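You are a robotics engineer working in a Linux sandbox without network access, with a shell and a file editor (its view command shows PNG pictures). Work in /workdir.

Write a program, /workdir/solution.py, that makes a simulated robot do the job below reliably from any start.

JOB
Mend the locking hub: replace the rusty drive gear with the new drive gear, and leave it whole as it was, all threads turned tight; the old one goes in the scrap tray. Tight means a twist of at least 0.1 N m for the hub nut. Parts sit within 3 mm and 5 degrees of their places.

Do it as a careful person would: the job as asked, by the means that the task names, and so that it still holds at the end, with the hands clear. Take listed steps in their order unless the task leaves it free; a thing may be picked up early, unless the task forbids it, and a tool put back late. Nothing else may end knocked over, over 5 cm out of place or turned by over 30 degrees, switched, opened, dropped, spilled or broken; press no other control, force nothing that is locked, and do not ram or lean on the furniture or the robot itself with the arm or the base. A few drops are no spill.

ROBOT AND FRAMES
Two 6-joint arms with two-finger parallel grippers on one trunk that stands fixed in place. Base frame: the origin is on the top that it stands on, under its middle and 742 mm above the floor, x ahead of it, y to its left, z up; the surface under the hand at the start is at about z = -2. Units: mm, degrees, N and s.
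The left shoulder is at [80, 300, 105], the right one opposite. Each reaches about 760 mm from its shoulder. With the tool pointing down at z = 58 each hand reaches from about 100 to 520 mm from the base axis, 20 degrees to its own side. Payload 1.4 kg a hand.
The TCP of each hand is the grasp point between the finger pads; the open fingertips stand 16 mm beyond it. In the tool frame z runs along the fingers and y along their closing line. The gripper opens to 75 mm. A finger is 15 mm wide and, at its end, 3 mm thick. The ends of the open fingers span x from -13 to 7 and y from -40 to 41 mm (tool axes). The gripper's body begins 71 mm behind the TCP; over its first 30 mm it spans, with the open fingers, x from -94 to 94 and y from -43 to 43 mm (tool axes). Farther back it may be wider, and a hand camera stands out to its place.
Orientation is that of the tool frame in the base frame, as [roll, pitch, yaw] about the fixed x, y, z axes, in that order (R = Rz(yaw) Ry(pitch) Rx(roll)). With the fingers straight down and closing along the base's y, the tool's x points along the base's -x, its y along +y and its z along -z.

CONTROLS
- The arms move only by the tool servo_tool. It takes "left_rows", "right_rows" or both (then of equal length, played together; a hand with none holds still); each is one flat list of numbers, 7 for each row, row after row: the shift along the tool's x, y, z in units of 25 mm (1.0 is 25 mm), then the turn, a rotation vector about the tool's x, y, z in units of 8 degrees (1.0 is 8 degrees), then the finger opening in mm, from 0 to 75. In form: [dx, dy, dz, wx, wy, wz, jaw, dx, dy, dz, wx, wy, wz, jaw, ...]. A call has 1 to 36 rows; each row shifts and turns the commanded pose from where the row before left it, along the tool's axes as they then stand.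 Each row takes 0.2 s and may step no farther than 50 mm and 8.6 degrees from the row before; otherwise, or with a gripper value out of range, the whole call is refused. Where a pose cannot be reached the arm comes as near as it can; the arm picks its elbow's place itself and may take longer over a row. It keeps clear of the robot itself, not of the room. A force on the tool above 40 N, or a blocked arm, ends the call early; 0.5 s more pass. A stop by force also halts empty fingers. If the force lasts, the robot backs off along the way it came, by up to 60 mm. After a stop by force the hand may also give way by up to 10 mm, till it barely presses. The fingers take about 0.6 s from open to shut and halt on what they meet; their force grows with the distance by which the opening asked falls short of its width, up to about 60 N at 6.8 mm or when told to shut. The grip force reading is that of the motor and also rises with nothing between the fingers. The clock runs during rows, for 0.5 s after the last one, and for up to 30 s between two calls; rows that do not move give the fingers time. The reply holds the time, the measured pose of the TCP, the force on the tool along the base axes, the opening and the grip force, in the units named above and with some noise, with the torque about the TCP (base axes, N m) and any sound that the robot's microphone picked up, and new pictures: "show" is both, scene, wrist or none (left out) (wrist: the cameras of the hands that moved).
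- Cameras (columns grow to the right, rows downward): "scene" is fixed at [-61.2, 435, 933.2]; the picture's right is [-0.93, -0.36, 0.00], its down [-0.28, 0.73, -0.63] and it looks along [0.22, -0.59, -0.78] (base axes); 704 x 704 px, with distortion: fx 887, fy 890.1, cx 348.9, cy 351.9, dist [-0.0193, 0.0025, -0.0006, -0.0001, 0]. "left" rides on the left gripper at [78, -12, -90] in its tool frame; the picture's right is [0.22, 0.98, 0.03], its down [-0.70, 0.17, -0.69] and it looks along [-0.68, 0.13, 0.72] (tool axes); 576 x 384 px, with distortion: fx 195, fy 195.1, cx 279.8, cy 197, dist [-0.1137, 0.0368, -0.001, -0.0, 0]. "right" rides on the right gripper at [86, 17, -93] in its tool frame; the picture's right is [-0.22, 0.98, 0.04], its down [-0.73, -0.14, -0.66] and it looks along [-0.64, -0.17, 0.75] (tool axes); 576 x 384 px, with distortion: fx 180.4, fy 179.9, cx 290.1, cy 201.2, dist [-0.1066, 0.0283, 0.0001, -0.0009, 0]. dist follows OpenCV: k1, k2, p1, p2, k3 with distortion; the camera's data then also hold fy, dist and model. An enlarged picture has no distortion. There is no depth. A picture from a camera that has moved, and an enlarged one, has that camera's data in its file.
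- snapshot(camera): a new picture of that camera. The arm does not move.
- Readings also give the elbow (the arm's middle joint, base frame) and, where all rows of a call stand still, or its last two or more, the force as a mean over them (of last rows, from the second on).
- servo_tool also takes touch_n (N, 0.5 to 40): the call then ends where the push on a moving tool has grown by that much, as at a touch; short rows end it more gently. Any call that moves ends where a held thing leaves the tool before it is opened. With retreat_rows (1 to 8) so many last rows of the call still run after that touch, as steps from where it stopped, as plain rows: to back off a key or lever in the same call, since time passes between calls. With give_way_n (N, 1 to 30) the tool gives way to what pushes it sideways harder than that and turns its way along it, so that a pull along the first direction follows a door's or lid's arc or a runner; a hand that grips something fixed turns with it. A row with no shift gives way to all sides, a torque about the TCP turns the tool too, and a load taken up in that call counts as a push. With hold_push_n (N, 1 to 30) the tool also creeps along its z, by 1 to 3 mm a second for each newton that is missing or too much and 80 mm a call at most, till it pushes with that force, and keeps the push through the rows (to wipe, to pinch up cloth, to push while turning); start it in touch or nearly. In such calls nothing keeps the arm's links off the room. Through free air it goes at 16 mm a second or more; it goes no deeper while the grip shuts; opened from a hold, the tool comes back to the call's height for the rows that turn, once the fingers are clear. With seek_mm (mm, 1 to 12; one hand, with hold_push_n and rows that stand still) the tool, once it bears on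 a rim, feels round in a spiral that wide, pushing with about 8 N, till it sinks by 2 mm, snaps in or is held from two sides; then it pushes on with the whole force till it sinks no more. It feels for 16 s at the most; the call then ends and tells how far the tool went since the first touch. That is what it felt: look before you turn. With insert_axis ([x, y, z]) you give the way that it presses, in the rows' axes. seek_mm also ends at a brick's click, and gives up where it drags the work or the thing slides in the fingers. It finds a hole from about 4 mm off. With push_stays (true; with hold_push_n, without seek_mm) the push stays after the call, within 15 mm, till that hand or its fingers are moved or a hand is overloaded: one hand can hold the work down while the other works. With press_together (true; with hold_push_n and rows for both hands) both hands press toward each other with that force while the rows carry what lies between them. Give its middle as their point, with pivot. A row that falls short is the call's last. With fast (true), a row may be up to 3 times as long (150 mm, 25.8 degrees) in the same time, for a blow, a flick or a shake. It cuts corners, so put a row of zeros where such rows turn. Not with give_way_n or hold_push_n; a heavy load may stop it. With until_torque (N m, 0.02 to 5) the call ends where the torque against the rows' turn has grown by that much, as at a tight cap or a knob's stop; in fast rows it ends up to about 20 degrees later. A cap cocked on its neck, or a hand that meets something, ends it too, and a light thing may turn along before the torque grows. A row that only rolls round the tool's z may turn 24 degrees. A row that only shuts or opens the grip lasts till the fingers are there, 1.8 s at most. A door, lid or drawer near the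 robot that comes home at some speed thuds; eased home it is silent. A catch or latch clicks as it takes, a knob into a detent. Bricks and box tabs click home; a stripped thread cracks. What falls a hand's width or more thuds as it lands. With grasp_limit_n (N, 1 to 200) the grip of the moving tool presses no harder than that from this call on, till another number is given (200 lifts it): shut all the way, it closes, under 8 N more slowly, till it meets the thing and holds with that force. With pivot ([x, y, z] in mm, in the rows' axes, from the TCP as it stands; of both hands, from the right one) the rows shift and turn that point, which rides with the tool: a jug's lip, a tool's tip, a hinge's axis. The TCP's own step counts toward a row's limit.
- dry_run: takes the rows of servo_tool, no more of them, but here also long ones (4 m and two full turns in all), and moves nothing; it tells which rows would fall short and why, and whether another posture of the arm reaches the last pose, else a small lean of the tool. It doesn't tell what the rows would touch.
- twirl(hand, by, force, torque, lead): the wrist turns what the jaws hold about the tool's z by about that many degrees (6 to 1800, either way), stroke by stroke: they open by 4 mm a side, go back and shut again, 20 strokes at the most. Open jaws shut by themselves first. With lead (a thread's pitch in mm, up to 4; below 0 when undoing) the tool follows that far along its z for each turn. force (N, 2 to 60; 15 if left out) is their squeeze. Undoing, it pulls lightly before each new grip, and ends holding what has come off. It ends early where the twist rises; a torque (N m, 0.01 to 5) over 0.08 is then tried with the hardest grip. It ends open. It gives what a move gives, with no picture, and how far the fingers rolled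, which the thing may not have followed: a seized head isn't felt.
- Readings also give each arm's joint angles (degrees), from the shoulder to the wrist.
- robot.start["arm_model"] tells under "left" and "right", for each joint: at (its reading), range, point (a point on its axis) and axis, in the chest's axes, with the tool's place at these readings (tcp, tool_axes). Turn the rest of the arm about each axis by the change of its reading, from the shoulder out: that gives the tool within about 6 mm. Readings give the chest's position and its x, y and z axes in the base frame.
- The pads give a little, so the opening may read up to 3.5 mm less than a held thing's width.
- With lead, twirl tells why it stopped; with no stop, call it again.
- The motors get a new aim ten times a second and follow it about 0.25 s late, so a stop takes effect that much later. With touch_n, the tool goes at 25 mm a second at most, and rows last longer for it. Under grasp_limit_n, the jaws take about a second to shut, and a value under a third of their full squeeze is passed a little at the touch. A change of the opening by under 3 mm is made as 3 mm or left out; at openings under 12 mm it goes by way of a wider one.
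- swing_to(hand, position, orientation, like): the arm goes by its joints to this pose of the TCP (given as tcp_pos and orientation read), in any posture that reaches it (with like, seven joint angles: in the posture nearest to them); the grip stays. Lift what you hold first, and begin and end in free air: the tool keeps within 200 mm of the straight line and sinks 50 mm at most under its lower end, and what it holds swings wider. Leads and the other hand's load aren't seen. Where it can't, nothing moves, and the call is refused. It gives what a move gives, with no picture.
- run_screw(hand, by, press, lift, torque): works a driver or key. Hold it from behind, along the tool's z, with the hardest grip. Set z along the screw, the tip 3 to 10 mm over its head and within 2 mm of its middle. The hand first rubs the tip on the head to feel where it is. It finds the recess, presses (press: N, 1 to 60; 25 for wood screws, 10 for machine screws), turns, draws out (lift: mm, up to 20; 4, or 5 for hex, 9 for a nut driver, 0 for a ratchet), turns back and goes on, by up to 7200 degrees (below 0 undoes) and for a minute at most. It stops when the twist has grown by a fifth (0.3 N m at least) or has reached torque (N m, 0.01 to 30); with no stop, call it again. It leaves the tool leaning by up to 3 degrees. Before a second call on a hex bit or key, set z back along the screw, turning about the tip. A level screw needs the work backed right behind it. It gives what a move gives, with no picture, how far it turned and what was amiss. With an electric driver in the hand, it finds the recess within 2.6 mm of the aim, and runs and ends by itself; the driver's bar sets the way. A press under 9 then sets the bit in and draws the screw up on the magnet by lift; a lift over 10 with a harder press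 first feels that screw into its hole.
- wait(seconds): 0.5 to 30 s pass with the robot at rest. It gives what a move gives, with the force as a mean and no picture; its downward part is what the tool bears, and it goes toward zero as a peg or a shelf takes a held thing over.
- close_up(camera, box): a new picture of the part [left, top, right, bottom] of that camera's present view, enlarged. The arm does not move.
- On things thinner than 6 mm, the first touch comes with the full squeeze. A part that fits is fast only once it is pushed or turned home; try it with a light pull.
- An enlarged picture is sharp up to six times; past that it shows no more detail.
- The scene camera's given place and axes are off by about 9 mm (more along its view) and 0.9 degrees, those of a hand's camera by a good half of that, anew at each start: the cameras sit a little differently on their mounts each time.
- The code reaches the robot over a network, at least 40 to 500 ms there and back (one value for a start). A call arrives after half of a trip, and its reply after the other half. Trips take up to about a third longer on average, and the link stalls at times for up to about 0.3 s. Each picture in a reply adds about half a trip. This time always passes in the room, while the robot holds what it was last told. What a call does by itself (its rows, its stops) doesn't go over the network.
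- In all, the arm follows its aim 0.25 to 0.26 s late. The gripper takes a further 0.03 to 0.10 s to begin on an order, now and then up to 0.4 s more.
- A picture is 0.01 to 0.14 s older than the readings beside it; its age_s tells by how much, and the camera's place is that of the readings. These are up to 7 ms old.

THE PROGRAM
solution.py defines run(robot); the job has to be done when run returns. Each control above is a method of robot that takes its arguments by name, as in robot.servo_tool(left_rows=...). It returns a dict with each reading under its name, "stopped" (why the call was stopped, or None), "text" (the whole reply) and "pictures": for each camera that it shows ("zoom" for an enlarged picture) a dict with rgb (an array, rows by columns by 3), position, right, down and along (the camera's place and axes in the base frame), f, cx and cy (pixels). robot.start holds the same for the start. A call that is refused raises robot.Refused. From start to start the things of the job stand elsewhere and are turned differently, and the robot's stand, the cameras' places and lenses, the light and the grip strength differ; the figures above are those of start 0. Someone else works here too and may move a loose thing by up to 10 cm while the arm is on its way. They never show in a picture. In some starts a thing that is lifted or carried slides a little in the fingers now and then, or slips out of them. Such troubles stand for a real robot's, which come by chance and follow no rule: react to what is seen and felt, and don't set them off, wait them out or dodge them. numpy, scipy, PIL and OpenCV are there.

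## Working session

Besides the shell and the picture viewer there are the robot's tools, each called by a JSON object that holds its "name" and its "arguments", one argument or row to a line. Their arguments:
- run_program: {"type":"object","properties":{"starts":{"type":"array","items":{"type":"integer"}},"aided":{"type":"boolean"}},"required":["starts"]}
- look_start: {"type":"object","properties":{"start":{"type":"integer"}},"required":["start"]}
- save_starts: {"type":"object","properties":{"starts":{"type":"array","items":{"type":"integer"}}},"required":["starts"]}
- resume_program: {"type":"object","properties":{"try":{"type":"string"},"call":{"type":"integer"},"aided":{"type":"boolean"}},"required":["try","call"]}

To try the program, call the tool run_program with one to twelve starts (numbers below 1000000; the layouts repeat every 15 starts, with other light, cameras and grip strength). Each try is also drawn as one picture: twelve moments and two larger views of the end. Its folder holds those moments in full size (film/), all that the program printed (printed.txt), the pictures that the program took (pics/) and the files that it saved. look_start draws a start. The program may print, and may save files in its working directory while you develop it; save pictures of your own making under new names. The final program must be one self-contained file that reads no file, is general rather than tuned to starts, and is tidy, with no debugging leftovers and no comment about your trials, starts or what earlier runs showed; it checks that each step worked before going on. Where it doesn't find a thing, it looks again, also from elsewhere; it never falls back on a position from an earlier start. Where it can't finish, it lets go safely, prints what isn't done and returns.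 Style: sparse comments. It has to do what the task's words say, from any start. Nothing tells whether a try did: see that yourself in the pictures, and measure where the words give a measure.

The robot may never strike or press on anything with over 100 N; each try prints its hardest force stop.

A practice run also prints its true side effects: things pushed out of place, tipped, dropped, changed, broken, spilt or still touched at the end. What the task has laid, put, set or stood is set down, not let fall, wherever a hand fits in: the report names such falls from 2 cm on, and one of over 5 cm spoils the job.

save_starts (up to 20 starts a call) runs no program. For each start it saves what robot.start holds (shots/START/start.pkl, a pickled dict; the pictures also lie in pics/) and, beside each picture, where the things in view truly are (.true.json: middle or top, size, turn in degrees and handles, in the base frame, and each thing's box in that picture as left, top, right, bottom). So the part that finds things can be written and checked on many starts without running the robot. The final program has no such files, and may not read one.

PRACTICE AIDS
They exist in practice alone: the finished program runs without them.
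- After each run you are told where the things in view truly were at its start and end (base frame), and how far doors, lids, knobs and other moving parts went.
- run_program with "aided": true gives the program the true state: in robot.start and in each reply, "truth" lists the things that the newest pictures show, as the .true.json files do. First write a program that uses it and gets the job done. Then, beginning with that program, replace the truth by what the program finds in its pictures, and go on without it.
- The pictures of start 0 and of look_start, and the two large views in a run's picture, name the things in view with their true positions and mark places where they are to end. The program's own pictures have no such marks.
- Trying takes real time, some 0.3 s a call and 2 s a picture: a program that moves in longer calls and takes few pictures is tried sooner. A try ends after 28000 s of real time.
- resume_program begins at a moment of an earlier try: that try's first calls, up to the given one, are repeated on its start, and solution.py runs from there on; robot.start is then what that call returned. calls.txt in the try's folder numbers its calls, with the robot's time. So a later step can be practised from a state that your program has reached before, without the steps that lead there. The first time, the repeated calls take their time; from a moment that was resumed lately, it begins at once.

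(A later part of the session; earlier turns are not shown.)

```bash
cd /workdir; ls; ls runs | tail -8; wc -l dev/src/*.py; cat dev/src/a_vision.py dev/src/b_models.py
```

```text
dev
pics
runs
shots
solution.py
start0
014_start8
015_start0
015_start10
015_start3
016_start0
016_start10
016_start2
016_start3
  371 dev/src/a_vision.py
  169 dev/src/b_models.py
  228 dev/src/c_arm.py
  157 dev/src/d_bench.py
  206 dev/src/e_eyes.py
  394 dev/src/f_job.py
 1525 total
"""Mends the locking hub: swaps the rusty drive gear for the new one and closes the hub again.

The arms read their own pose only roughly, so all fine work is steered by edge models of the
hub, its parts and the fingers, which are fitted to enlarged pictures of the hand cameras.
Lengths are in mm and angles in degrees; poses are 4x4 matrices.
"""
from collections import namedtuple
from itertools import chain

import cv2
import numpy as np
from numpy.linalg import inv, norm
from scipy.optimize import least_squares
from scipy.spatial.transform import Rotation

RNG = np.random.default_rng(0)


# ---------------------------------------------------------------- geometry

def frame(p=(0, 0, 0), w=(0, 0, 0)):
    T = np.eye(4)
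    T[:3, :3] = cv2.Rodrigues(np.radians(np.asarray(w, float)))[0]
    T[:3, 3] = p
    return T


def step(x):
    return frame(x[:3], x[3:6])


def gap(A, B):
    """Shift and turn that lead from pose A to pose B, in A's axes."""
    D = inv(A) @ B
    return np.r_[D[:3, 3], Rotation.from_matrix(D[:3, :3]).as_rotvec(degrees=True)]


def apply(T, P):
    return np.asarray(P, float) @ T[:3, :3].T + T[:3, 3]


def carried(poses, balls):
    """Balls (x, y, z, r) as they ride with each of a stack of poses."""
    middles = balls[:, :3] @ poses[:, :3, :3].swapaxes(1, 2) + poses[:, None, :3, 3]
    return np.concatenate([middles, 0 * middles[..., :1] + balls[:, 3:]], -1)


def raised(T, dz):
    return frame((0, 0, dz)) @ T


def unit(v):
    return v / (norm(v, axis=-1, keepdims=True) + 1e-12)


def spin(angle):
    return frame(w=(0, 0, angle))


def polar(r, angle):
    return r * np.array([np.cos(np.radians(angle)), np.sin(np.radians(angle))])


def bearing(v):
    return np.degrees(np.arctan2(v[1], v[0]))


def wrap(angle, period=360):
    return (angle + period / 2) % period - period / 2


def tilt(T):
    return np.degrees(np.arccos(np.clip(T[2, 2], -1, 1)))


# ---------------------------------------------------------------- pictures

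ANY, BLUE, RED, GOLD, YELLOW, DARK, BRIGHT = range(7)


def tones(rgb):
    r, g, b = np.moveaxis(rgb, -1, 0)
    light = np.log(r + g + b + 40) / 3
    warm = .6 * g + .4 * r
    return np.stack([light, (.7 * b + .3 * g - r) / (b + r + 20), (r - g) / (r + g + 20),
                     (warm - b) / (warm + b + 20), (g - b) / (g + b + 120), -light, light], -1)


class View:
    def __init__(self, pic):
        self.rgb = np.ascontiguousarray(pic["rgb"])
        self.img = cv2.GaussianBlur(self.rgb.astype(np.float32), (0, 0), 0.7)
        self.size = np.array(self.rgb.shape[1::-1])
        self.f = np.array([pic["f"], pic.get("fy", pic["f"])])
        self.c = np.array([pic["cx"], pic["cy"]])
        self.dist = np.array(pic.get("dist", np.zeros(5)), float)
        self.told = frame(pic["position"])
        axes = np.array([pic["right"], pic["down"], pic["along"]]).T
        self.told[:3, :3] = Rotation.from_matrix(axes).as_matrix()
        self.pose = self.told
        self.open, self.known_slopes = np.ones(self.rgb.shape[:2], np.uint8), {}

    def project(self, P):
        z = np.maximum(P[..., 2], 1e-3)
        x, y = P[..., 0] / z, P[..., 1] / z
        k1, k2, p1, p2 = self.dist[:4]
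        r2 = np.minimum(x * x + y * y, 9)
        g = 1 + k1 * r2 + k2 * r2 * r2 + 2 * p1 * np.clip(y, -3, 3) + 2 * p2 * np.clip(x, -3, 3)
        return np.stack([x * g + p2 * r2, y * g + p1 * r2], -1) * self.f + self.c

    def pixels(self, points):
        return self.project(apply(inv(self.pose), points))

    def ground(self, uv, z):
        """Where the rays through these pixels meet the level z."""
        want = (np.asarray(uv, float) - self.c) / self.f
        P = np.concatenate([want, np.ones(want.shape[:-1] + (1,))], -1)
        for _ in range(12):
            r2 = (P[..., :2] ** 2).sum(-1, keepdims=True)
            slope = np.maximum(1 + 3 * self.dist[0] * r2 + 5 * self.dist[1] * r2 * r2, .8)
            P[..., :2] += (want - (self.project(P) - self.c) / self.f) / slope
        rays, eye = P @ self.pose[:3, :3].T, self.pose[:3, 3]
        return eye + rays * (z - eye[2]) / np.minimum(rays[..., 2:], -1e-3)

    def box(self, P):
        """The part of the picture that holds these points (camera frame), or None."""
        uv = self.project(P[P[:, 2] > 10])
        if not len(uv):
            return None
        low, high = np.clip([uv.min(0) - 6, uv.max(0) + 6], 0, self.size)
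        return [int(x) for x in (*low, *high)] if min(high - low) >= 16 else None

    def sample(self, uv, img=None):
        m = np.clip(uv, -1e4, 1e4).astype(np.float32)
        return cv2.remap(self.img if img is None else img, m[..., 0], m[..., 1],
                         cv2.INTER_LINEAR, borderMode=cv2.BORDER_REPLICATE)

    def shows(self, uv):
        inside = ((uv > 3) & (uv < self.size - 4)).all(-1)
        at = np.clip(uv, 0, self.size - 1).round().astype(int)
        return inside & (self.open[at[..., 1], at[..., 0]] > 0)

    def cover(self, P, margin=4):
        """Marks the hull of these points (camera frame) as hiding what lies behind it."""
        hull = cv2.convexHull(np.clip(self.project(P), -8000, 8000).astype(np.int32))
        cv2.fillConvexPoly(self.open, hull, 0)
        cv2.polylines(self.open, [hull], True, 0, 2 * margin)

    def normals(self, T, E):
        P = apply(T, E[:, :3])
        uv = self.project(P)
        t = unit(self.project(P + .05 * E[:, 3:6] @ T[:3, :3].T) - uv)
        return uv, np.c_[t[:, 1], -t[:, 0]]

    def edges(self, uv, n, tone, reach):
        """For each half pixel of each search line: the nearest edge's offset and its worth."""
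        o = np.arange(-reach - 2.5, reach + 2.6, .5)
        line = uv[:, None] + o[None, :, None] * n[:, None]
        t = np.c_[-n[:, 1], n[:, 0]][:, None]
        c = sum(self.sample(line + k * t) for k in (-1.3, 0, 1.3)) / 3
        g = norm(c[:, 6:-2] - c[:, 2:-6], axis=2)
        before, here, after = g[:, :-2], g[:, 1:-1], g[:, 2:]
        contrast = here / np.sqrt(c[:, 5:-5].mean(2) + 30)
        worth = contrast ** 2 / (contrast ** 2 + 1.5)
        hue = np.take_along_axis(tones(c), tone[:, None, None], 2)[..., 0]
        agrees = np.clip((hue[:, 10:] - hue[:, :-10]) / .1, 0, 1)
        worth *= np.where(tone[:, None] == ANY, 1, agrees) * ((here >= before) & (here > after))
        worth *= self.shows(line[:, 5:-5]) & (worth > .2)
        place = o[5:-5] + np.clip(.25 * (before - after) / np.minimum(before - 2 * here + after, -1e-6), -.5, .5)
        k = np.arange(worth.shape[1])
        low = np.maximum.accumulate(np.where(worth > 0, k, -9999), 1)
        high = np.minimum.accumulate(np.where(worth > 0, k, 9999)[:, ::-1], 1)[:, ::-1]
        near = np.clip(np.where(k - low < high - k, low, high), 0, k[-1])
        return np.take_along_axis(place, near, 1), np.take_along_axis(worth, near, 1)

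    def slopes(self, shrink):
        """For each tone, the way in which it grows, in a picture that is smaller by that factor."""
        if shrink in self.known_slopes:
            return self.known_slopes[shrink]
        small = lambda img: cv2.resize(img, None, fx=1 / shrink, fy=1 / shrink, interpolation=cv2.INTER_AREA)
        slopes = np.stack(np.gradient(tones(cv2.GaussianBlur(small(self.img), (0, 0), 1)), axis=(1, 0)), -1)
        slopes *= small(self.open)[..., None, None] / np.hypot(norm(slopes, axis=-1, keepdims=True), .025)
        slopes[[0, -1]] = slopes[:, [0, -1]] = 0
        return self.known_slopes.setdefault(shrink, slopes)

    def bare(self, points):
        """Which pixels show bare table: the large, even patches of the commonest colour at these points."""
        logs = np.log(cv2.GaussianBlur(self.img, (0, 0), 1.2) + 6)
        hue, light = logs @ [[1, .5], [-1, .5], [0, -1]], logs.mean(2)
        uv = self.pixels(points[norm(points - self.pose[:3, 3], axis=1) < 3 * self.pose[2, 3]])
        u, v = uv[self.shows(uv)].astype(int).T
        if len(u) < 20:
            return 0 * self.open
        hues, lights = (x[v, u][::len(u) // 600 + 1] for x in (hue, light))
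        alike = norm(hues[:, None] - hues, axis=2) < .045
        table = alike[np.argmax(alike @ (np.exp(lights) * np.clip(hues[:, 1], .02, .2)))]
        off = norm((hue - np.median(hues[table], 0)) / (.06, .085), axis=2)
        mask = ((off < 1) & (np.hypot(*np.gradient(light)) < .06)).astype(np.uint8)
        holes = cv2.connectedComponents(1 - mask)[1]
        mask[np.bincount(holes.ravel())[holes] < 40] = 1
        mask = cv2.morphologyEx(mask * self.open, cv2.MORPH_OPEN, np.ones((5, 5)))
        patch = cv2.connectedComponents(mask)[1]
        area, offs, sums = (np.bincount(patch.ravel(), x.ravel()) for x in (mask, off, light))
        sure = (area > 800) & (np.bincount(patch[v, u], minlength=len(area)) > 10)
        return mask * (sure & (offs < .65 * area) & (sums > (np.median(lights[table]) - .35) * area))[patch]


Fit = namedtuple("Fit", "share pose")


def best(fits):
    return max(fits, key=lambda fit: fit.share)


def search_lines(shots, T, spread):
    lines = []
    for view, model in shots:
        M = inv(view.pose) @ T
        E = model(inv(M)[:3, 3])
        uv, n = view.normals(M, E)
        seen = view.shows(uv)
        if seen.any():
            E, uv, n = E[seen], uv[seen], n[seen]
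            J = np.stack([((view.project(apply(M @ step(d), E[:, :3])) - uv) * n).sum(1)
                          for d in 1e-3 * np.eye(6)], 1) * 1e3
            lines.append((view, E, uv, n, J))
    if sum(len(line[1]) for line in lines) < 12:
        return None
    J = np.vstack([line[4] for line in lines])
    reach = int(np.clip(3 * np.percentile(norm(J @ spread, axis=1), 90), 5, 70))
    found = [view.edges(uv, n, E[:, 7].astype(int), reach) for view, E, uv, n, _ in lines]
    place, worth = (np.vstack(x) for x in zip(*found))
    return J, place, worth, np.concatenate([line[1][:, 6] for line in lines]), reach


def align(shots, guess, doubt, tries=60):
    """Fits an object's pose to shots (view, edge model), and tells what share of its edges was found.

    doubt is how far the guess may be off along and about each of the object's axes. Many starting
    poses each settle on the edges nearest to them, and the one that explains most edges wins.
    """
    doubt = np.asarray(doubt, float)
    T = guess
    for width, count in ((1, tries), (.4, tries // 2), (.15, tries // 3), (0, 1)):
        lines = search_lines(shots, T, np.diag(doubt * width))
        if lines is None:
            return Fit(0., guess)
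        J, place, worth, weight, reach = lines
        rows, JJ = np.arange(len(J)), (J[:, :, None] * J[:, None]).reshape(len(J), 36)
        home = gap(T, guess)
        scale = width * np.linspace(0, 1.3, max(count, 1))[:, None]
        X = RNG.normal(size=(len(scale), 6)) * doubt * scale
        blur = np.maximum(1, width * np.median(norm(J * doubt, axis=1)) * RNG.uniform(.1, .8, scale.shape))
        for cooled in np.r_[np.linspace(0, 1, 8), 1, 1]:
            sigma = blur ** (1 - cooled) * .8 ** cooled
            at = X @ J.T
            k = np.clip(np.round(2 * (at + reach)).astype(int), 0, 4 * reach)
            target, value = place[rows, k], worth[rows, k] * weight
            w = value / (1 + ((target - at) / sigma) ** 2) ** 2 / sigma ** 2
            info = (w @ JJ).reshape(-1, 6, 6)
            X = np.linalg.solve(info + np.diag(doubt ** -2), ((w * target) @ J + home / doubt ** 2)[..., None])[..., 0]
        support = (value * np.exp(-.5 * ((target - X @ J.T) / .8) ** 2)).sum(1)
        winner = np.argmax(support - .5 * (((X - home) / doubt) ** 2).sum(1))
        T = T @ step(X[winner])
    return Fit(support[winner] / max(weight.sum(), 50), T)


def scan(view, model, guesses, reach, pitch, count=5):
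    """Slides each guess over a level grid; returns the best few placements."""
    to_camera = inv(view.pose)
    ticks = pitch * np.arange(-np.ceil(reach / pitch), np.ceil(reach / pitch) + 1)
    shifts = np.stack([*np.meshgrid(ticks, ticks), 0 * ticks + 0 * ticks[:, None]], -1).reshape(-1, 3)
    shrink = np.clip(.55 * pitch * view.f[0] / max(apply(to_camera, guesses[0][:3, 3])[2], 50), 1, 16)
    shrink = 2 ** (round(3 * np.log2(shrink)) / 3)
    slopes, found = view.slopes(shrink), []
    for guess in guesses:
        M = to_camera @ guess
        E = model(inv(M)[:3, 3])
        E = E[np.linspace(0, len(E) - 1, min(len(E), 150)).astype(int)]
        n, tone = view.normals(M, E)[1], E[:, 7].astype(int)
        uv = view.project(apply(M, E[:, :3]) + (shifts @ to_camera[:3, :3].T)[:, None])
        at = np.clip((uv + .5) / shrink, 0, np.array(slopes.shape[1::-1]) - 1).astype(int)
        slope = slopes[at[..., 1], at[..., 0], tone]
        across, along = (slope * n).sum(-1), (slope * n[:, ::-1] * (1, -1)).sum(-1)
        score = (across * np.where(tone == ANY, across, abs(across)) - along ** 2 / 2) @ E[:, 6] / E[:, 6].sum()
        peaks = np.flatnonzero(score >= cv2.dilate(score.reshape(len(ticks), -1), np.ones((3, 3))).ravel())
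        found += [Fit(score[i], frame(shifts[i]) @ guess) for i in peaks[np.argsort(-score[peaks])[:count]]]
    return sorted(found, key=lambda fit: -fit.share)[:count]


# ---------------------------------------------------------------- edge models
# An edge sample is a point, its tangent, a weight and the tone on its inner (left) side.

def stroke(points, n):
    """n samples on each leg of a polyline."""
    V = np.asarray(points, float)
    legs = np.diff(V, axis=0)
    P = V[:-1, None] + legs[:, None] * ((np.arange(n) + .5) / n)[:, None]
    return np.c_[P.reshape(-1, 3), np.repeat(unit(legs), n, 0)]


def ring(r, z, n, c=(0, 0)):
    a = (np.arange(n) + .5) * 2 * np.pi / n
    return np.c_[c[0] + r * np.cos(a), c[1] + r * np.sin(a), 0 * a + z, -np.sin(a), np.cos(a), 0 * a]


def polygon(r, z, sides, n, c=(0, 0), phase=0):
    """A regular polygon whose sides lie r from its middle."""
    x, y = polar(r / np.cos(np.pi / sides), phase + (np.arange(sides + 1) - .5) * 360 / sides)
    return stroke(np.c_[c[0] + x, c[1] + y, 0 * x + z], n)


def oblong(a, b, z, n):
    return stroke([[a, -b, z], [a, b, z], [-a, b, z], [-a, -b, z], [a, -b, z]], n)


def star(flank, z, count, n):
    """A loop of equal teeth, from the points (distance out, half width) of one flank."""
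    tooth = [(r, -w, z) for r, w in flank] + [(r, w, z) for r, w in flank[::-1]]
    V = np.vstack([apply(spin(i * 360 / count), tooth) for i in range(count)])
    return stroke(np.r_[V, V[:1]], n)


def outline(loop, profile, eye):
    """Level parts of the silhouette of a convex stack of loops, given from the bottom up as (r, z)."""
    E = [loop(r, z) for r, z in profile]
    out = np.c_[E[0][:, 4], -E[0][:, 3]]
    faces = [np.full(len(out), eye[2] < profile[0][1])]
    for i, e in enumerate(E):
        dr, dz = np.subtract(profile[i + 1], profile[i]) if i + 1 < len(E) else (-1, 0)
        d = eye - e[:, :3]
        faces.append((d[:, :2] * out).sum(1) * dz - d[:, 2] * dr > 0)
    return np.vstack([e[faces[i] != faces[i + 1]] for i, e in enumerate(E)])


def flanks(r, z0, z1, n, eye, c=(0, 0)):
    """The two upright silhouette lines of a cylinder."""
    d = eye[:2] - c
    half = np.degrees(np.arccos(min(r / (norm(d) + 1e-9), 1)))
    a, b = c + polar(r, bearing(d) + half), c + polar(r, bearing(d) - half)
    return np.vstack([stroke([[*a, z0], [*a, z1]], n), stroke([[*b, z1], [*b, z0]], n)])


def mark(E, tone=ANY, weight=1.):
    return np.c_[E, np.full(len(E), weight), np.full(len(E), tone)]


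def drum(r, z0, z1, tone):
    """A rough model: the silhouette of an upright cylinder."""
    return lambda eye: mark(np.r_[outline(lambda r, z: ring(r, z, 28), [(r, z0), (r, z1)], eye),
                                  flanks(r, z0, z1, 2, eye)], tone)


def unhidden(parts, eye, posts):
    """Drops the samples that lie behind upright cylinders (x, y, r, z0, z1)."""
    E = np.vstack(parts)
    d = eye - E[:, :3]
    dz = np.where(abs(d[:, 2]) < 1e-6, 1e-6, d[:, 2])
    keep = np.ones(len(E), bool)
    for x, y, r, z0, z1 in posts:
        ta, tb = (z0 - E[:, 2]) / dz, (z1 - E[:, 2]) / dz
        t0, t1 = np.maximum(np.minimum(ta, tb), 0), np.minimum(np.maximum(ta, tb), 1)
        q = E[:, :2] - (x, y)
        t = np.clip(-(q * d[:, :2]).sum(1) / ((d[:, :2] ** 2).sum(1) + 1e-9), t0, t1)
        keep &= (t1 <= t0) | (norm(q + t[:, None] * d[:, :2], axis=1) >= r)
    return E[keep]


def scaled(model, s, **options):
    return lambda eye: model(eye / s, **options) * [s, s, s, 1, 1, 1, 1, 1]


# Sizes of the hub and its parts at scale 1. Each frame has its origin under the thing's middle.
STUD_CIRCLE, STUD_TOP, STUD_ANGLES = 37., 117.2, (0, 120, 240)
BODY_TOP, GEAR_SEAT, SPRING_SEAT, SHAFT_TOP, CAP_TOP = 53., 57.2, 78.2, 93.4, 103.
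NUT_HEIGHT, PITCH, THREAD_TOP = 11., 1.25, 112.5
BACKWARDS = [1, 1, 1, -1, -1, -1]


def finger_edges(eye, jaw):
    outer = [[5.55, 24.2, -50.9], [5.75, 14, -26.9], [5.6, 7.77, -11.73], [5.62, 3, 15]]
    tip = [[6.38, 2.3, 14.66], [6.38, 1.1, 14.66]]
    back = [[5.6, 0, 15.3], [-5.17, 0, 15.4], [-17.3, 0, 1.9], [-31.1, .96, -13.3], [-44.9, 1.88, -28.6]]
    front = [[5.6, 0, 15.3], [5.6, 0, 2], [5.6, 2.28, -35]]
    parts = []
    for side in (1, -1):
        E = np.vstack([stroke(outer, 10), stroke(tip, 4), stroke(back if side * eye[1] < jaw / 2 else front, 8)])
        E[:, 1] += jaw / 2
        parts.append(E * [1, side, 1, side, 1, side])
    return mark(np.vstack(parts), DARK)


def finger_hulls(jaw):
    tip = [[6, 0, 15.5], [6, 3, 15.5], [-5.5, 0, 15.5], [6, 8, -12], [6, .5, -12], [-30, .5, -12]]
    root = [[6, 8, -12], [6, .5, -12], [-30, .5, -12], [6, 25, -52], [6, 25, -71], [6, 2, -71], [-80, 2, -71]]
    hulls = [(np.array(h) + [0, jaw / 2, 0]) * [1, side, 1] for h in (tip, root) for side in (1, -1)]
    return hulls + [np.array([[x, y, z] for x in (-80, -10) for y in (-70, 70) for z in (-55, -100)])]


def hand_balls(jaw):
    back = stroke([[-4.6, 1, 15], [-17, 1, 1.5], [-44, 3, -29], [-70, 5, -58]], 5)[:, :3]
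    front = stroke([[4.6, 2, 15], [4.6, 6.8, -12], [4.6, 23, -51], [-60, 23, -66]], 5)[:, :3]
    side = stroke([[-4, 2, 15], [-14, 6, -12], [-30, 21, -51]], 4)[:, :3]
    finger = np.insert(np.vstack([[[4.6, 1.5, 14.5], [-4.2, 1.5, 14.5]], back, front, side]), 3, 1, axis=1)
    body = [[x, y, -91, 22] for x in (-72, -44, -16) for y in (-24, 24)]
    body += [[20, 0, -90, 16], [50, 0, -90, 16], [-44, 0, -135, 40], [-44, 0, -180, 40]]
    return np.vstack([(finger + [0, jaw / 2, 0, 0]) * [1, way, 1, 1] for way in (1, -1)] + [body])


def hub_edges(eye, capped=True, dial=False):
    parts = [mark(outline(lambda r, z: polygon(r, z, 4, 25), [(93.5, 0), (95, 1.4), (95, 4.4), (93.5, 5.9)], eye), BLUE),
             mark(outline(lambda r, z: ring(r, z, 80), [(80.4, 6), (81.9, 7.4), (81.9, 16.5), (80.4, 18)], eye)
                  * BACKWARDS, BLUE),
             mark(ring(48, 52.45, 40), ANY, .5)]
    parts += [mark(polygon(4, 11.7, 6, 1, polar(115.9, a)), BRIGHT) for a in range(45, 360, 90)]
    parts += [mark(ring(4.7, 46.25, 14, polar(68, a)), BRIGHT) for a in range(30, 360, 60)]
    parts += [mark(ring(2.7, STUD_TOP, 16, polar(STUD_CIRCLE, a)), BRIGHT) for a in STUD_ANGLES]
    posts = [(0, 0, 80, 8, 16), (0, 0, 47, 18, 52.4)] + [(*polar(68, a), 6.5, 18, 44) for a in range(30, 360, 60)]
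    if dial:
        parts.append(mark(ring(23.8, 104.4, 40), RED, .5))
    if capped:
        posts += [(0, 0, 32, 55, 103)] + [(0, y, 7.5, 106, 124) for y in (-12, 0, 12)]
        posts += [(*polar(STUD_CIRCLE, a), 11, 55, 114) for a in STUD_ANGLES]
    else:
        posts += [(0, 0, 24, 55, 100)] + [(*polar(STUD_CIRCLE, a), 5, 55, 114) for a in STUD_ANGLES]
    return unhidden(parts, eye, posts)


def hub_rough(eye):
    parts = [mark(polygon(95, 3, 4, 12), BLUE), mark(ring(82, 12, 36) * BACKWARDS, BLUE), mark(ring(24, 105, 24), RED)]
    return unhidden(parts, eye, [(0, 0, 47, 18, 100)])


def nut_edges(eye):
    flange = mark(outline(lambda r, z: ring(r, z, 30), [(8.62, .3), (8.62, 1)], eye), GOLD)
    parts = [mark(ring(6.32, NUT_HEIGHT, 30)), mark(ring(4.26, NUT_HEIGHT, 24) * BACKWARDS, GOLD),
             unhidden([flange], eye, [(0, 0, 7.3, 2, NUT_HEIGHT)])]
    for a in range(30, 390, 60):
        corner = polar(7.48, a)
        if max(polar(1, a + side) @ (eye[:2] - corner) for side in (30, -30)) > 0:
            parts.append(mark(stroke([[*corner, 2.2], [*corner, 9.8]], 8)))
    return np.vstack(parts)


def cap_edges(eye):
    parts = [mark(outline(lambda r, z: ring(r, z, 50), [(23.8, 49.8), (23.8, 51.8)], eye), RED),
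             mark(ring(29.7, 48.7, 50), ANY, .7),
             mark(outline(lambda r, z: oblong(5.9 + r, 15.95 + r, z, 6), [(0, 51), (0, 66.2), (-1.5, 67.7)], eye))]
    posts = [(0, 0, 29, 3, 46)] + [(0, y, 4.5, 52, 66) for y in range(-10, 11, 5)]
    for tube in polar(STUD_CIRCLE, STUD_ANGLES).T:
        parts += [mark(flanks(9.76, 5, 47, 10, eye, tube)), mark(ring(9.76, 49.7, 20, tube)), mark(ring(5.6, 49.7, 14, tube))]
        posts.append((*tube, 8.8, 2, 48))
    return unhidden(parts, eye, posts)


def spring_edges(eye):
    turned = np.arange(-72, 1) * 22.5
    coil = np.c_[polar(18, turned + 90).T, 14.6 + 2.83 * turned / 360]
    E, wire = stroke(coil, 3), stroke(coil, 7)[:, :3] - eye
    side = np.c_[1.55 * unit(np.cross(E[:, 3:], eye - E[:, :3])), 0 * E[:, 3:]]
    rays = unit(np.r_[E + 1.5 * side, E - 1.5 * side][:, :3] - eye)
    clear = ((wire ** 2).sum(1) - (rays @ wire.T) ** 2).min(1) > 4
    return mark(np.r_[E + side, (E - side) * BACKWARDS][clear], YELLOW)


GEAR_FACE = np.r_[star([(19.2, 2.15), (20.37, 1.13), (22.6, .41)], 21, 18, 1),
                  star([(15.55, 3.97), (13.59, 1.63)], 21, 6, 4) * BACKWARDS]
GEAR_FOOT = star([(18.93, 2.52), (23.84, 1.04)], 2.5, 18, 2)


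def gear_edges(eye, tone=BLUE):
    facing = (unit(GEAR_FOOT[:, :2]) * unit(eye[:2] - GEAR_FOOT[:, :2])).sum(1) > .3
    return np.r_[mark(GEAR_FACE, tone), mark(GEAR_FOOT[facing], ANY, .5)]


def gear_rough(eye):
    return mark(np.r_[ring(20.3, 21, 24), ring(14.6, 21, 20) * BACKWARDS], BLUE)


# A solid is (x, y, half length, half width, rounding, top). grips gives the width for each heading of
# the hand, high the fingertips' height there, and entry the height in the hub where the fit begins.
Kind = namedtuple("Kind", "name solids edges rough period grips high lean force entry", defaults=[None] * 8)

HUB = Kind("hub", [(0, 0, 95, 95, 0, 6), (0, 0, 0, 0, 82, 18), (0, 0, 0, 0, 48, BODY_TOP), (0, 0, 0, 0, 13, SHAFT_TOP)]
           + [(*polar(115.9, a), 0, 0, 6, 12) for a in range(45, 360, 90)]
           + [(*polar(68, a), 0, 0, 6.5, 47) for a in range(30, 360, 60)]
           + [(*polar(STUD_CIRCLE, a), 0, 0, 4, STUD_TOP) for a in STUD_ANGLES], hub_edges, hub_rough, 90)
NUT = Kind("nut", [(0, 0, 0, 0, 8.7, NUT_HEIGHT)], nut_edges, drum(8, 0, 10, GOLD), 60,
           dict.fromkeys(range(0, 360, 60), 12.6), high=4, lean=0, force=40, entry=STUD_TOP)
CAP = Kind("cap", [(0, 0, 0, 0, 30, 50), (0, 0, 0, 0, 24, 52), (0, 0, 6, 16, 0, 68)]
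           + [(*polar(STUD_CIRCLE, a), 0, 0, 10, 50) for a in STUD_ANGLES], cap_edges, drum(23.8, 50, 52, RED), 360,
           {90: 12, 270: 12, 0: 32, 180: 32}, high=56.5, lean=20, force=200, entry=STUD_TOP)
SPRING = Kind("spring", [(0, 0, 0, 0, 19.6, 16)], spring_edges, drum(19.5, 2, 14, YELLOW), 360,
              dict.fromkeys(STUD_ANGLES, 39), high=4.5, lean=0, force=30, entry=SHAFT_TOP)
NEW_GEAR = Kind("new gear", [(0, 0, 0, 0, 23.8, 21)], gear_edges, gear_rough, 60,
                dict.fromkeys(range(0, 360, 60), 46), high=9, lean=0, force=200, entry=SHAFT_TOP)
OLD_GEAR = NEW_GEAR._replace(name="rusty gear", edges=lambda eye: gear_edges(eye, ANY), rough=drum(23, 2, 20, RED))


def tray_kind(a, b):
    walls = [(x * (a - 3), 0, 0, b - 3, 3, 31) for x in (-1, 1)] + [(0, y * (b - 3), a - 3, 0, 3, 31) for y in (-1, 1)]
    return Kind("scrap tray", [(0, 0, a, b, 0, 3)] + walls)


class Thing:
    def __init__(self, kind, pose, size=1., seat=None):
        self.kind, self.name, self.pose, self.size, self.seat = kind, kind.name, pose, size, seat
        self.shape = S = size * np.array(kind.solids, float)
        self.radius, self.height = (norm(S[:, :2], axis=1) + norm(S[:, 2:4], axis=1) + S[:, 4]).max(), S[:, 5].max()

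    @property
    def at(self):
        return self.pose[:3, 3]

    @property
    def yaw(self):
        return bearing(self.pose[:2, 0])

    def model(self, **options):
        return scaled(self.kind.edges, self.size, **options)

    def spot(self, z, r=0., angle=0.):
        return self.pose @ frame(self.size * np.r_[polar(r, angle), z])

    def hull(self, margin=0.):
        return np.vstack([ring(self.radius + margin, z, 12)[:, :3] for z in (0, self.height)])

    def solids(self):
        S = self.shape
        middles = apply(self.pose, np.c_[S[:, :2], S[:, 5]])
        return np.c_[middles[:, :2], S[:, 2:5], middles[:, 2], np.full(len(S), self.yaw)]

    def grasps(self):
        """The tool's poses in this thing's frame for taking it, each with its width and its merit."""
        kind = self.kind
        return [(hand((0, 0, kind.high * self.size), a, lean) @ frame((0, 0, -TIP)), width * self.size, -width - lean)
                for a, width in kind.grips.items() for lean in (kind.lean, 25)]

    def seats(self):
        return np.array([self.seat @ spin(a) for a in range(0, 360, self.kind.period)])
```

```bash
cd /workdir; cat dev/src/c_arm.py dev/src/d_bench.py
```

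```text
# ---------------------------------------------------------------- arms

JOINTS = [0, 1, 3, 4, 5, 6]
FLIP = frame(w=(0, 180, 0))
TIP = 15.5


class Stuck(Exception):
    pass


def hand(p, yaw, lean=0.):
    """A tool pose with the fingers down; the camera then looks along yaw. lean swings the fingers that way."""
    return frame(p, (0, 0, yaw)) @ FLIP @ frame(w=(0, -lean, 0))


def heading(T):
    return np.degrees(np.arctan2(-T[..., 0, 1], T[..., 1, 1]))


def between(A, B, pace=25., turn=7.):
    """Even steps from pose A to pose B, without A."""
    d = gap(A, B)
    n = int(np.ceil(max(norm(d[:3]) / pace, norm(d[3:]) / turn, 1e-6)))
    return [A @ step(d * i / n) for i in range(1, n + 1)]


class Camera:
    """The fixed camera; camera is its pose as far as known."""

    def __init__(self, robot, side):
        self.robot, self.side, self.lens = robot, side, View(robot.start["pictures"][side])
        self.mount = self.lens.told

    @property
    def camera(self):
        return self.mount

    def seen(self, picture):
        view = View(picture)
        view.pose = self.camera
        return view

    def look(self):
        return self.seen(self.robot.snapshot(camera=self.side)["pictures"][self.side])

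    def zoom(self, points):
        """An enlarged picture that holds these points, as far as they are in view."""
        box = self.lens.box(apply(inv(self.camera), points))
        return self.seen(self.robot.close_up(camera=self.side, box=box)["pictures"]["zoom"]) if box else self.look()


class Arm(Camera):
    """One arm with its camera, and a model of where the tool truly is for what the motors read."""

    # Expected size of the joints' offsets, of their sag and of the mounting's shift and turn.
    SLACK = np.array([2, 1, 1.2, 2, 2.5, 3.5, .5, .5, .5, 2, 2, 2, .15, .15, .5])
    # How far each joint trails its aim.
    FRICTION = np.array([.22, .36, .45, .3, .08, .35])

    def __init__(self, robot, side):
        super().__init__(robot, side)
        model, chest = robot.start["arm_model"][side], np.array(robot.start["chest position"])
        self.zero, self.limits = np.array(model["at"])[JOINTS], np.array(model["range"])[JOINTS]
        self.points, axes = np.array(model["point"])[JOINTS] + chest, np.array(model["axis"])[JOINTS]
        self.axes = axes / norm(axes, axis=1, keepdims=True)
        self.twists = np.zeros((6, 4, 4))
        self.twists[:, :3, :3] = np.cross(np.eye(3), self.axes[:, None])
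        self.twists[:, :3, 3] = np.cross(self.points, self.axes)
        self.tool = frame(model["tcp"] + chest)
        self.tool[:3, :3] = Rotation.from_matrix(np.array(model["tool_axes"]).T).as_matrix()
        self.base = self.points[0, :2]
        self.errors, self.rest, self.sightings = np.zeros(len(self.SLACK)), np.eye(4), []
        self.jaw, self.load, self.hold, self.width = 75., None, None, 0.
        self.take(robot.start)
        self.aim = self.meant = self.q
        self.mount = inv(self.read) @ self.lens.told

    def take(self, reply):
        get = lambda name: np.array(reply[f"{self.side}_{name}"], float)
        self.read = frame(get("tcp_pos"))
        self.read[:3, :3] = Rotation.from_euler("xyz", get("orientation"), degrees=True).as_matrix()
        self.q = self.solve(self.read, get("joint angles")[JOINTS])[0]
        self.opening, self.force, self.torque = float(get("opening")), get("contact_force"), get("torque")
        return reply

    def chain(self, q):
        """The tool's pose and a point on and the direction of each joint's axis; q may be a stack."""
        a = np.radians(q - self.zero)[..., None, None]
        links = np.eye(4) + np.sin(a) * self.twists + (1 - np.cos(a)) * (self.twists @ self.twists)
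        for i in range(1, 6):
            links[..., i, :, :] = links[..., i - 1, :, :] @ links[..., i, :, :]
        turned = lambda v: (links[..., :3, :3] @ v[..., None])[..., 0]
        return links[..., 5, :, :] @ self.tool, turned(self.points) + links[..., :3, 3], turned(self.axes)

    def solve(self, goal, q):
        for _ in range(30):
            T, points, axes = self.chain(q)
            turn = np.cross(T[..., :3, :3], goal[..., :3, :3], axis=-2).sum(-1) / 2
            miss = np.concatenate([goal[..., :3, 3] - T[..., :3, 3], 200 * turn], -1)
            if abs(miss).max() < .005:
                break
            J = np.concatenate([np.cross(axes, T[..., None, :3, 3] - points), 200 * axes], -1)
            change = np.degrees(np.linalg.solve(J @ J.swapaxes(-1, -2) + 25 * np.eye(6), J @ miss[..., None])[..., 0])
            q = q + change / np.maximum(1, abs(change).max(-1, keepdims=True) / 25)
        return q, norm(miss, axis=-1) < .1

    def offsets(self, q, errors):
        _, points, axes = self.chain(q)
        arms = (points[..., 5:, :] + points[..., [2, 3, 5], :]) / 2 - points[..., 1:4, :]
        offsets = errors[:6] + 0 * q
        offsets[..., 1:4] -= errors[6:9] * np.cross(axes[..., 1:4, :], arms)[..., 2] / 200
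        return offsets

    def truly(self, q, errors):
        return step(errors[9:15]) @ self.chain(q + self.offsets(q, errors))[0]

    def pose_at(self, q):
        return self.truly(q, self.errors) @ self.rest

    @property
    def pose(self):
        return self.pose_at(self.q)

    @property
    def camera(self):
        return self.pose @ self.mount

    def joints_for(self, goal, spare=1.5):
        """The readings that truly put the tool at goal (may be a stack), and whether they are in range."""
        goal = inv(step(self.errors[9:15])) @ np.asarray(goal) @ inv(self.rest)
        out = bearing(np.moveaxis(goal[..., :2, 3] - self.base, -1, 0))
        q = np.array([0, 10, 100, 70, 90, 0.]) + 0 * out[..., None]
        q[..., 0], q[..., 5] = out * self.axes[0, 2], wrap(heading(goal) - out) * np.sign(self.axes[5, 2])
        bent, solved = self.solve(goal, q)
        q = bent - self.offsets(bent - self.offsets(bent, self.errors), self.errors)
        return q, solved & ((q > self.limits[:, 0] + spare) & (q < self.limits[:, 1] - spare)).all(-1)

    def follow(self, path, start=None, **options):
        """Runs through joint angles, each aimed ahead by what friction holds back."""
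        q = self.q if start is None else start
        lead, aim, rows = self.aim - q, self.chain(self.aim)[0], []
        for onward in path:
            way, q = onward - q, onward
            ease = np.where((way * lead > 0) & (abs(lead) > self.FRICTION), 2, .6)
            lead = lead + (np.sign(way) * self.FRICTION - lead) * np.minimum(1, abs(way) / ease)
            for ahead in between(aim, self.chain(q + lead)[0], 48, 25 if options.get("fast") else 8.4):
                rows.append(gap(aim, ahead))
                aim = ahead
        self.meant, self.aim = q, q + lead
        return self.play(rows + [np.zeros(6)], **options)

    def play(self, rows, **options):
        """Tells whether the rows ended early at a torque that was asked for."""
        for i in range(0, len(rows), 36):
            flat = [float(x) for row in rows[i:i + 36] for x in (*row[:3] / 25, *row[3:] / 8, self.jaw)]
            reply = self.take(self.robot.servo_tool(**{f"{self.side}_rows": flat}, **options))
            if reply["stopped"] or "out of reach" in reply["text"]:
                self.aim = self.meant = self.q
            if self.load:
                thing, self.load.pose = self.load, self.pose @ self.hold
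                if self.opening < self.width - 5:
                    self.load = None
                    raise Stuck(f"the {thing.name} slipped out of the fingers")
            if reply["stopped"] and "until_torque" not in options:
                raise Stuck(reply["stopped"])
            if self.aim is self.q:
                return bool(reply["stopped"])
        if norm(self.force) < 3.5 and norm(self.torque) < .15:
            self.aim = self.q + np.clip(self.aim - self.q, -self.FRICTION - 1.5, self.FRICTION + 1.5)
        return False

    def move(self, *goals, pace=25., turn=7., start=None, **options):
        """Leads the tool along straight lines through true poses."""
        poses = [self.pose_at(self.q if start is None else start)]
        for goal in goals:
            poses += between(poses[-1], goal, pace, turn)
        path, fine = self.joints_for(poses[1:], spare=-1)
        if not fine.all():
            raise Stuck("a place is out of the arm's reach")
        return self.follow(path, start, **options)

    def press(self, *goals, pace=2.5, **options):
        """Moves the aim on from where it was; the soft joints give about 1 N for each mm held back."""
        return self.move(*goals, pace=pace, start=self.meant, **options)

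    def settle(self, goal, within=.5, tries=3):
        for _ in range(tries):
            miss = gap(self.pose, goal)
            if norm(miss[:3]) > within or norm(miss[3:]) > .5 + within / 2:
                self.move(goal, pace=10)

    def relax(self):
        poses = [self.chain(self.aim)[0]]
        poses += between(poses[0], self.read, 5)
        self.aim = self.meant = self.q.copy()
        self.play([gap(*pair) for pair in zip(poses, poses[1:])])

    def grip(self, jaw, force=200):
        self.jaw = float(np.clip(jaw, 0, 75))
        self.play([np.zeros(6)], grasp_limit_n=force)

    def let_go(self, by=12):
        self.load = None
        self.grip(self.opening + by)

    def seen(self, picture):
        view = super().seen(picture)
        for hull in finger_hulls(self.opening):
            view.cover(apply(inv(self.mount), hull))
        return view

    def finger_shot(self):
        half = self.opening / 2
        corners = [[x, side * y, z] for x, y, z in ((7, half, 18), (7, half + 15, -45)) for side in (1, -1)]
        view = self.zoom(apply(self.pose, corners))
        view.pose, view.open[:] = inv(self.read) @ view.told, 1
        return view, lambda eye: finger_edges(eye, 2 * half)

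    def balls(self, q, jaw=None):
        """Balls (x, y, z, r) that cover the hand and the forearm at a stack of joint angles."""
        balls = np.vstack([hand_balls(self.opening if jaw is None else jaw), [*self.mount[:3, 3], 26]])
        points = self.chain(q)[1]
        along = np.linspace(0, 1, 6)[:, None]
        links = np.concatenate([points[:, 2:3] + along * (points[:, 3:4] - points[:, 2:3]), points[:, 4:5]], 1)
        return np.concatenate([carried(self.pose_at(q), balls), np.insert(links, 3, 38, axis=2)], 1)


# ---------------------------------------------------------------- the bench

CELL = 4.
CELLS = np.stack(np.meshgrid(np.arange(-400, 701, CELL), np.arange(-852, 853, CELL), indexing="ij"), -1)
# The robot's own mast and shoulders as solids, each with its yaw added.
ROBOT = np.array([(0, 0, 0, 0, 64, 60, 0), (0, 0, 0, 0, 52, 120, 0), (0, 0, 0, 0, 34, 2000, 0)]
                 + [(60, y, 0, 0, 62, 150, 0) for y in (-300, 300)], float)


def beside(points, solids):
    """The level distance of each point from each solid."""
    d = points[..., None, :2] - solids[:, :2]
    c, s = polar(1, solids[:, 6])
    u = abs(d[..., 0] * c + d[..., 1] * s) - solids[:, 2]
    v = abs(d[..., 1] * c - d[..., 0] * s) - solids[:, 3]
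    return np.hypot(np.maximum(u, 0), np.maximum(v, 0)) + np.minimum(np.maximum(u, v), 0) - solids[:, 4]


class Bench:
    """What stands on the table, and ways for the hands round it."""

    # Postures to pass through: distance from the shoulder, height and lean.
    PERCHES = [(200, 205, 13), (290, 200, 14), (200, 250, 26), (360, 200, 24), (420, 200, 34), (300, 270, 32)]

    def __init__(self, arms):
        self.arms, self.things, self.level = arms, [], 0.
        self.bare = (abs(CELLS[..., 0] - 160) < 160) & (abs(CELLS[..., 1]) < 520)
        self.room = np.full(CELLS.shape[:2], 100.)

    def cells(self, height=0.):
        return np.insert(CELLS, 2, self.level + height, axis=2)

    def votes(self, view):
        """Above zero where this view shows bare table, below zero where it shows something else."""
        cells = self.cells()
        uv = view.pixels(cells)
        bare = view.sample(uv, view.bare(cells[self.bare]))
        return view.shows(uv) * (bare - .3) / norm(cells - view.pose[:3, 3], axis=2) ** 3

    def chart(self, bare):
        self.bare = bare
        known = (bare | (beside(CELLS, self.solids()).min(-1) < 14)).astype(np.uint8)
        known = cv2.morphologyEx(known, cv2.MORPH_CLOSE, np.ones((3, 3)))
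        inside, outside = (cv2.distanceTransform(m, cv2.DIST_L2, 5) for m in (known, 1 - known))
        self.room = CELL * (inside - outside)

    def tray_in(self, views):
        """The largest red oblong that these views show on the table, or None."""
        tray = np.zeros(self.bare.shape, np.uint8)
        for view in views:
            red = (tones(view.img)[..., RED] > .27) * view.open
            tray |= np.minimum(*(view.sample(uv, red) * view.shows(uv) for uv in map(view.pixels, map(self.cells, (5, 28)))))
        tray = cv2.morphologyEx(tray * (sum(map(self.votes, views)) < 0), cv2.MORPH_OPEN, np.ones((3, 3)))
        patches = cv2.findContours(tray, cv2.RETR_EXTERNAL, cv2.CHAIN_APPROX_SIMPLE)[0]
        for patch in sorted(patches, key=cv2.contourArea, reverse=True):
            hull = (CELL * cv2.convexHull(patch)[:, 0, ::-1] + CELLS[0, 0]).astype(np.float32)
            middle, (a, b), yaw = cv2.minAreaRect(hull)
            if min(a, b) > 90 and max(a, b) < 240 and cv2.contourArea(hull) > .8 * a * b:
                tray = Thing(tray_kind(a / 2, b / 2), frame([*middle, self.level], (0, 0, yaw)))
                if self.bare[abs(beside(CELLS, tray.solids()[:1])[..., 0] - 25) < 10].mean() > .3:
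                    return tray
        return None

    def room_at(self, points):
        """How far these points lie from anything unknown; below zero within it."""
        at = np.clip(np.round((points[..., :2] - CELLS[0, 0]) / CELL).astype(int), 0, np.array(self.room.shape) - 1)
        return self.room[at[..., 0], at[..., 1]]

    def solids(self, skip=()):
        skip = [*skip] + [arm.load for arm in self.arms]
        return np.vstack([ROBOT] + [thing.solids() for thing in self.things if thing not in skip])

    def clearance(self, arm, q, jaw=None, skip=(), loaded=False):
        """The least gap round the hand at each of a stack of joint angles."""
        balls = arm.balls(q, jaw)
        if loaded and arm.load:
            hull = apply(arm.hold, arm.load.hull(-1))
            balls = np.concatenate([balls, carried(arm.pose_at(q), np.insert(hull, 3, 2, axis=1))], 1)
        solids = self.solids(skip)
        side, above = beside(balls, solids), balls[..., 2:3] - solids[:, 5]
        gaps = (np.hypot(np.maximum(side, 0), np.maximum(above, 0)) + np.minimum(np.maximum(side, above), 0)).min(-1)
        room, height = self.room_at(balls), balls[..., 2] - self.level
        if loaded:
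            gaps = np.minimum(gaps, height)
        for other in self.arms:
            if other is not arm:
                far = other.balls(other.q[None])[0]
                far = np.vstack([far[far[:, 3] > 5], [*other.pose[:3, 3], 55]])
                gaps = np.minimum(gaps, (norm(balls[..., None, :3] - far[:, :3], axis=-1) - far[:, 3] - 20).min(-1))
        # Anything unknown counts as a steep heap that is shunned but may be grazed for want of a better way.
        heap = np.maximum(room, (height - np.minimum(30 - 1.5 * room, 270)) / 1.8) - balls[..., 3]
        return np.minimum(gaps - balls[..., 3], np.maximum(heap, 1 + 2.5 * np.exp(np.minimum(heap, 0) / 40))).min(-1)

    def ease(self, arm, tools, jaw, rise, skip=()):
        """How well the hand fits at each of these poses and on its way down to them; -inf where it doesn't."""
        (low, fine), (high, also) = (arm.joints_for(raised(tools, dz), spare) for dz, spare in ((0, 3), (rise, .5)))
        worth, fine = np.full(len(tools), -np.inf), fine & also
        if fine.any():
            gaps = np.minimum(*(self.clearance(arm, q[fine], jaw, skip) for q in (low, high)))
            stretch = np.maximum(abs(norm(tools[fine, :2, 3] - arm.base, axis=1) - 250), 50)
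            worth[fine] = np.where(gaps > .8, 10 * np.clip(gaps, 0, 30) ** .5 - .05 * abs(low[fine, 5]) - .12 * stretch, -np.inf)
        return worth

    def perch(self, arm, out, roll, index=0):
        r, z, lean = self.PERCHES[index]
        return np.r_[arm.joints_for(hand([*arm.base + polar(r, out), z], out, lean))[0][:5], roll]

    def vantages(self, arm, point):
        """Three postures from which the hand's camera sees this point from different sides."""
        out = bearing(point[:2] - arm.base)
        perches = [self.perch(arm, out + swing, 0, i)[:5] for i in range(4) for swing in range(-45, 46, 15)]
        q = np.array([np.r_[perch, roll] for perch in perches for roll in range(-105, 106, 15)])
        P = inv(arm.pose_at(q) @ arm.mount) @ np.r_[point, 1]
        fine = (abs(arm.lens.project(P) / arm.lens.size - (.5, .32)) < (.2, .16)).all(1) & (abs(q[:, 0]) < 140)
        if fine.any():
            fine[fine] = self.clearance(arm, q[fine], 75, loaded=True) > 15
        q, far = q[fine], P[fine, 2]
        return q[[np.argmin(far + way * q[:, 5] + abs(q[:, 5])) for way in (0, 3, -3)]] if len(q) else []

    def route(self, arm, goal):
        """A path of joint angles to goal that keeps as clear as it can."""
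        perches = [self.perch(arm, 0, 0, i)[1:5] for i in range(len(self.PERCHES))]
        over = lambda q: [[]] + [[np.r_[q[0], perch, q[5]]] for perch in perches]
        found = []
        for vias in (first + last for first in over(arm.q) for last in over(goal)):
            path = [arm.q]
            for q in vias + [goal]:
                path += list(np.linspace(path[-1], q, int(np.ceil(abs((q - path[-1]) / [5, 5, 5, 5, 5, 7]).max())) + 1)[1:])
            path = np.array(path + [goal])
            fine = np.repeat(path, 2, 0)
            fine = (fine[1:] + fine[:-1]) / 2
            gaps = self.clearance(arm, fine, max(arm.jaw, arm.opening), loaded=True)
            gone = np.r_[0, np.cumsum(norm(np.diff(arm.pose_at(fine)[:, :3, 3], axis=0), axis=1))]
            need = np.minimum(22, np.minimum(gaps[0] + .12 * gone, gaps[-1] + .12 * (gone[-1] - gone)) - 2)
            found.append((max(0, (need - gaps).max()), len(path), gaps.min() - min(.5, gaps[0] - 1), path[1:]))
            if not vias and not found[0][0]:
                break
        _, _, least, path = min(found, key=lambda f: 10 * f[0] + f[1] + 1000 * (f[2] < 0))
        if least < 0:
            raise Stuck("there is no clear way for the hand")
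        return path

    def go(self, arm, q):
        arm.follow(self.route(arm, np.clip(q, arm.limits[:, 0] + .5, arm.limits[:, 1] - .5)))

    def travel(self, arm, goal):
        q, fine = arm.joints_for(goal, spare=-1)
        if not fine:
            raise Stuck("a place is out of the arm's reach")
        self.go(arm, q)

    def withdraw(self, arm):
        home = self.perch(arm, 25 * np.sign(arm.base[1]), 0)
        if abs(arm.q - home).max() > 8:
            self.go(arm, home)
```

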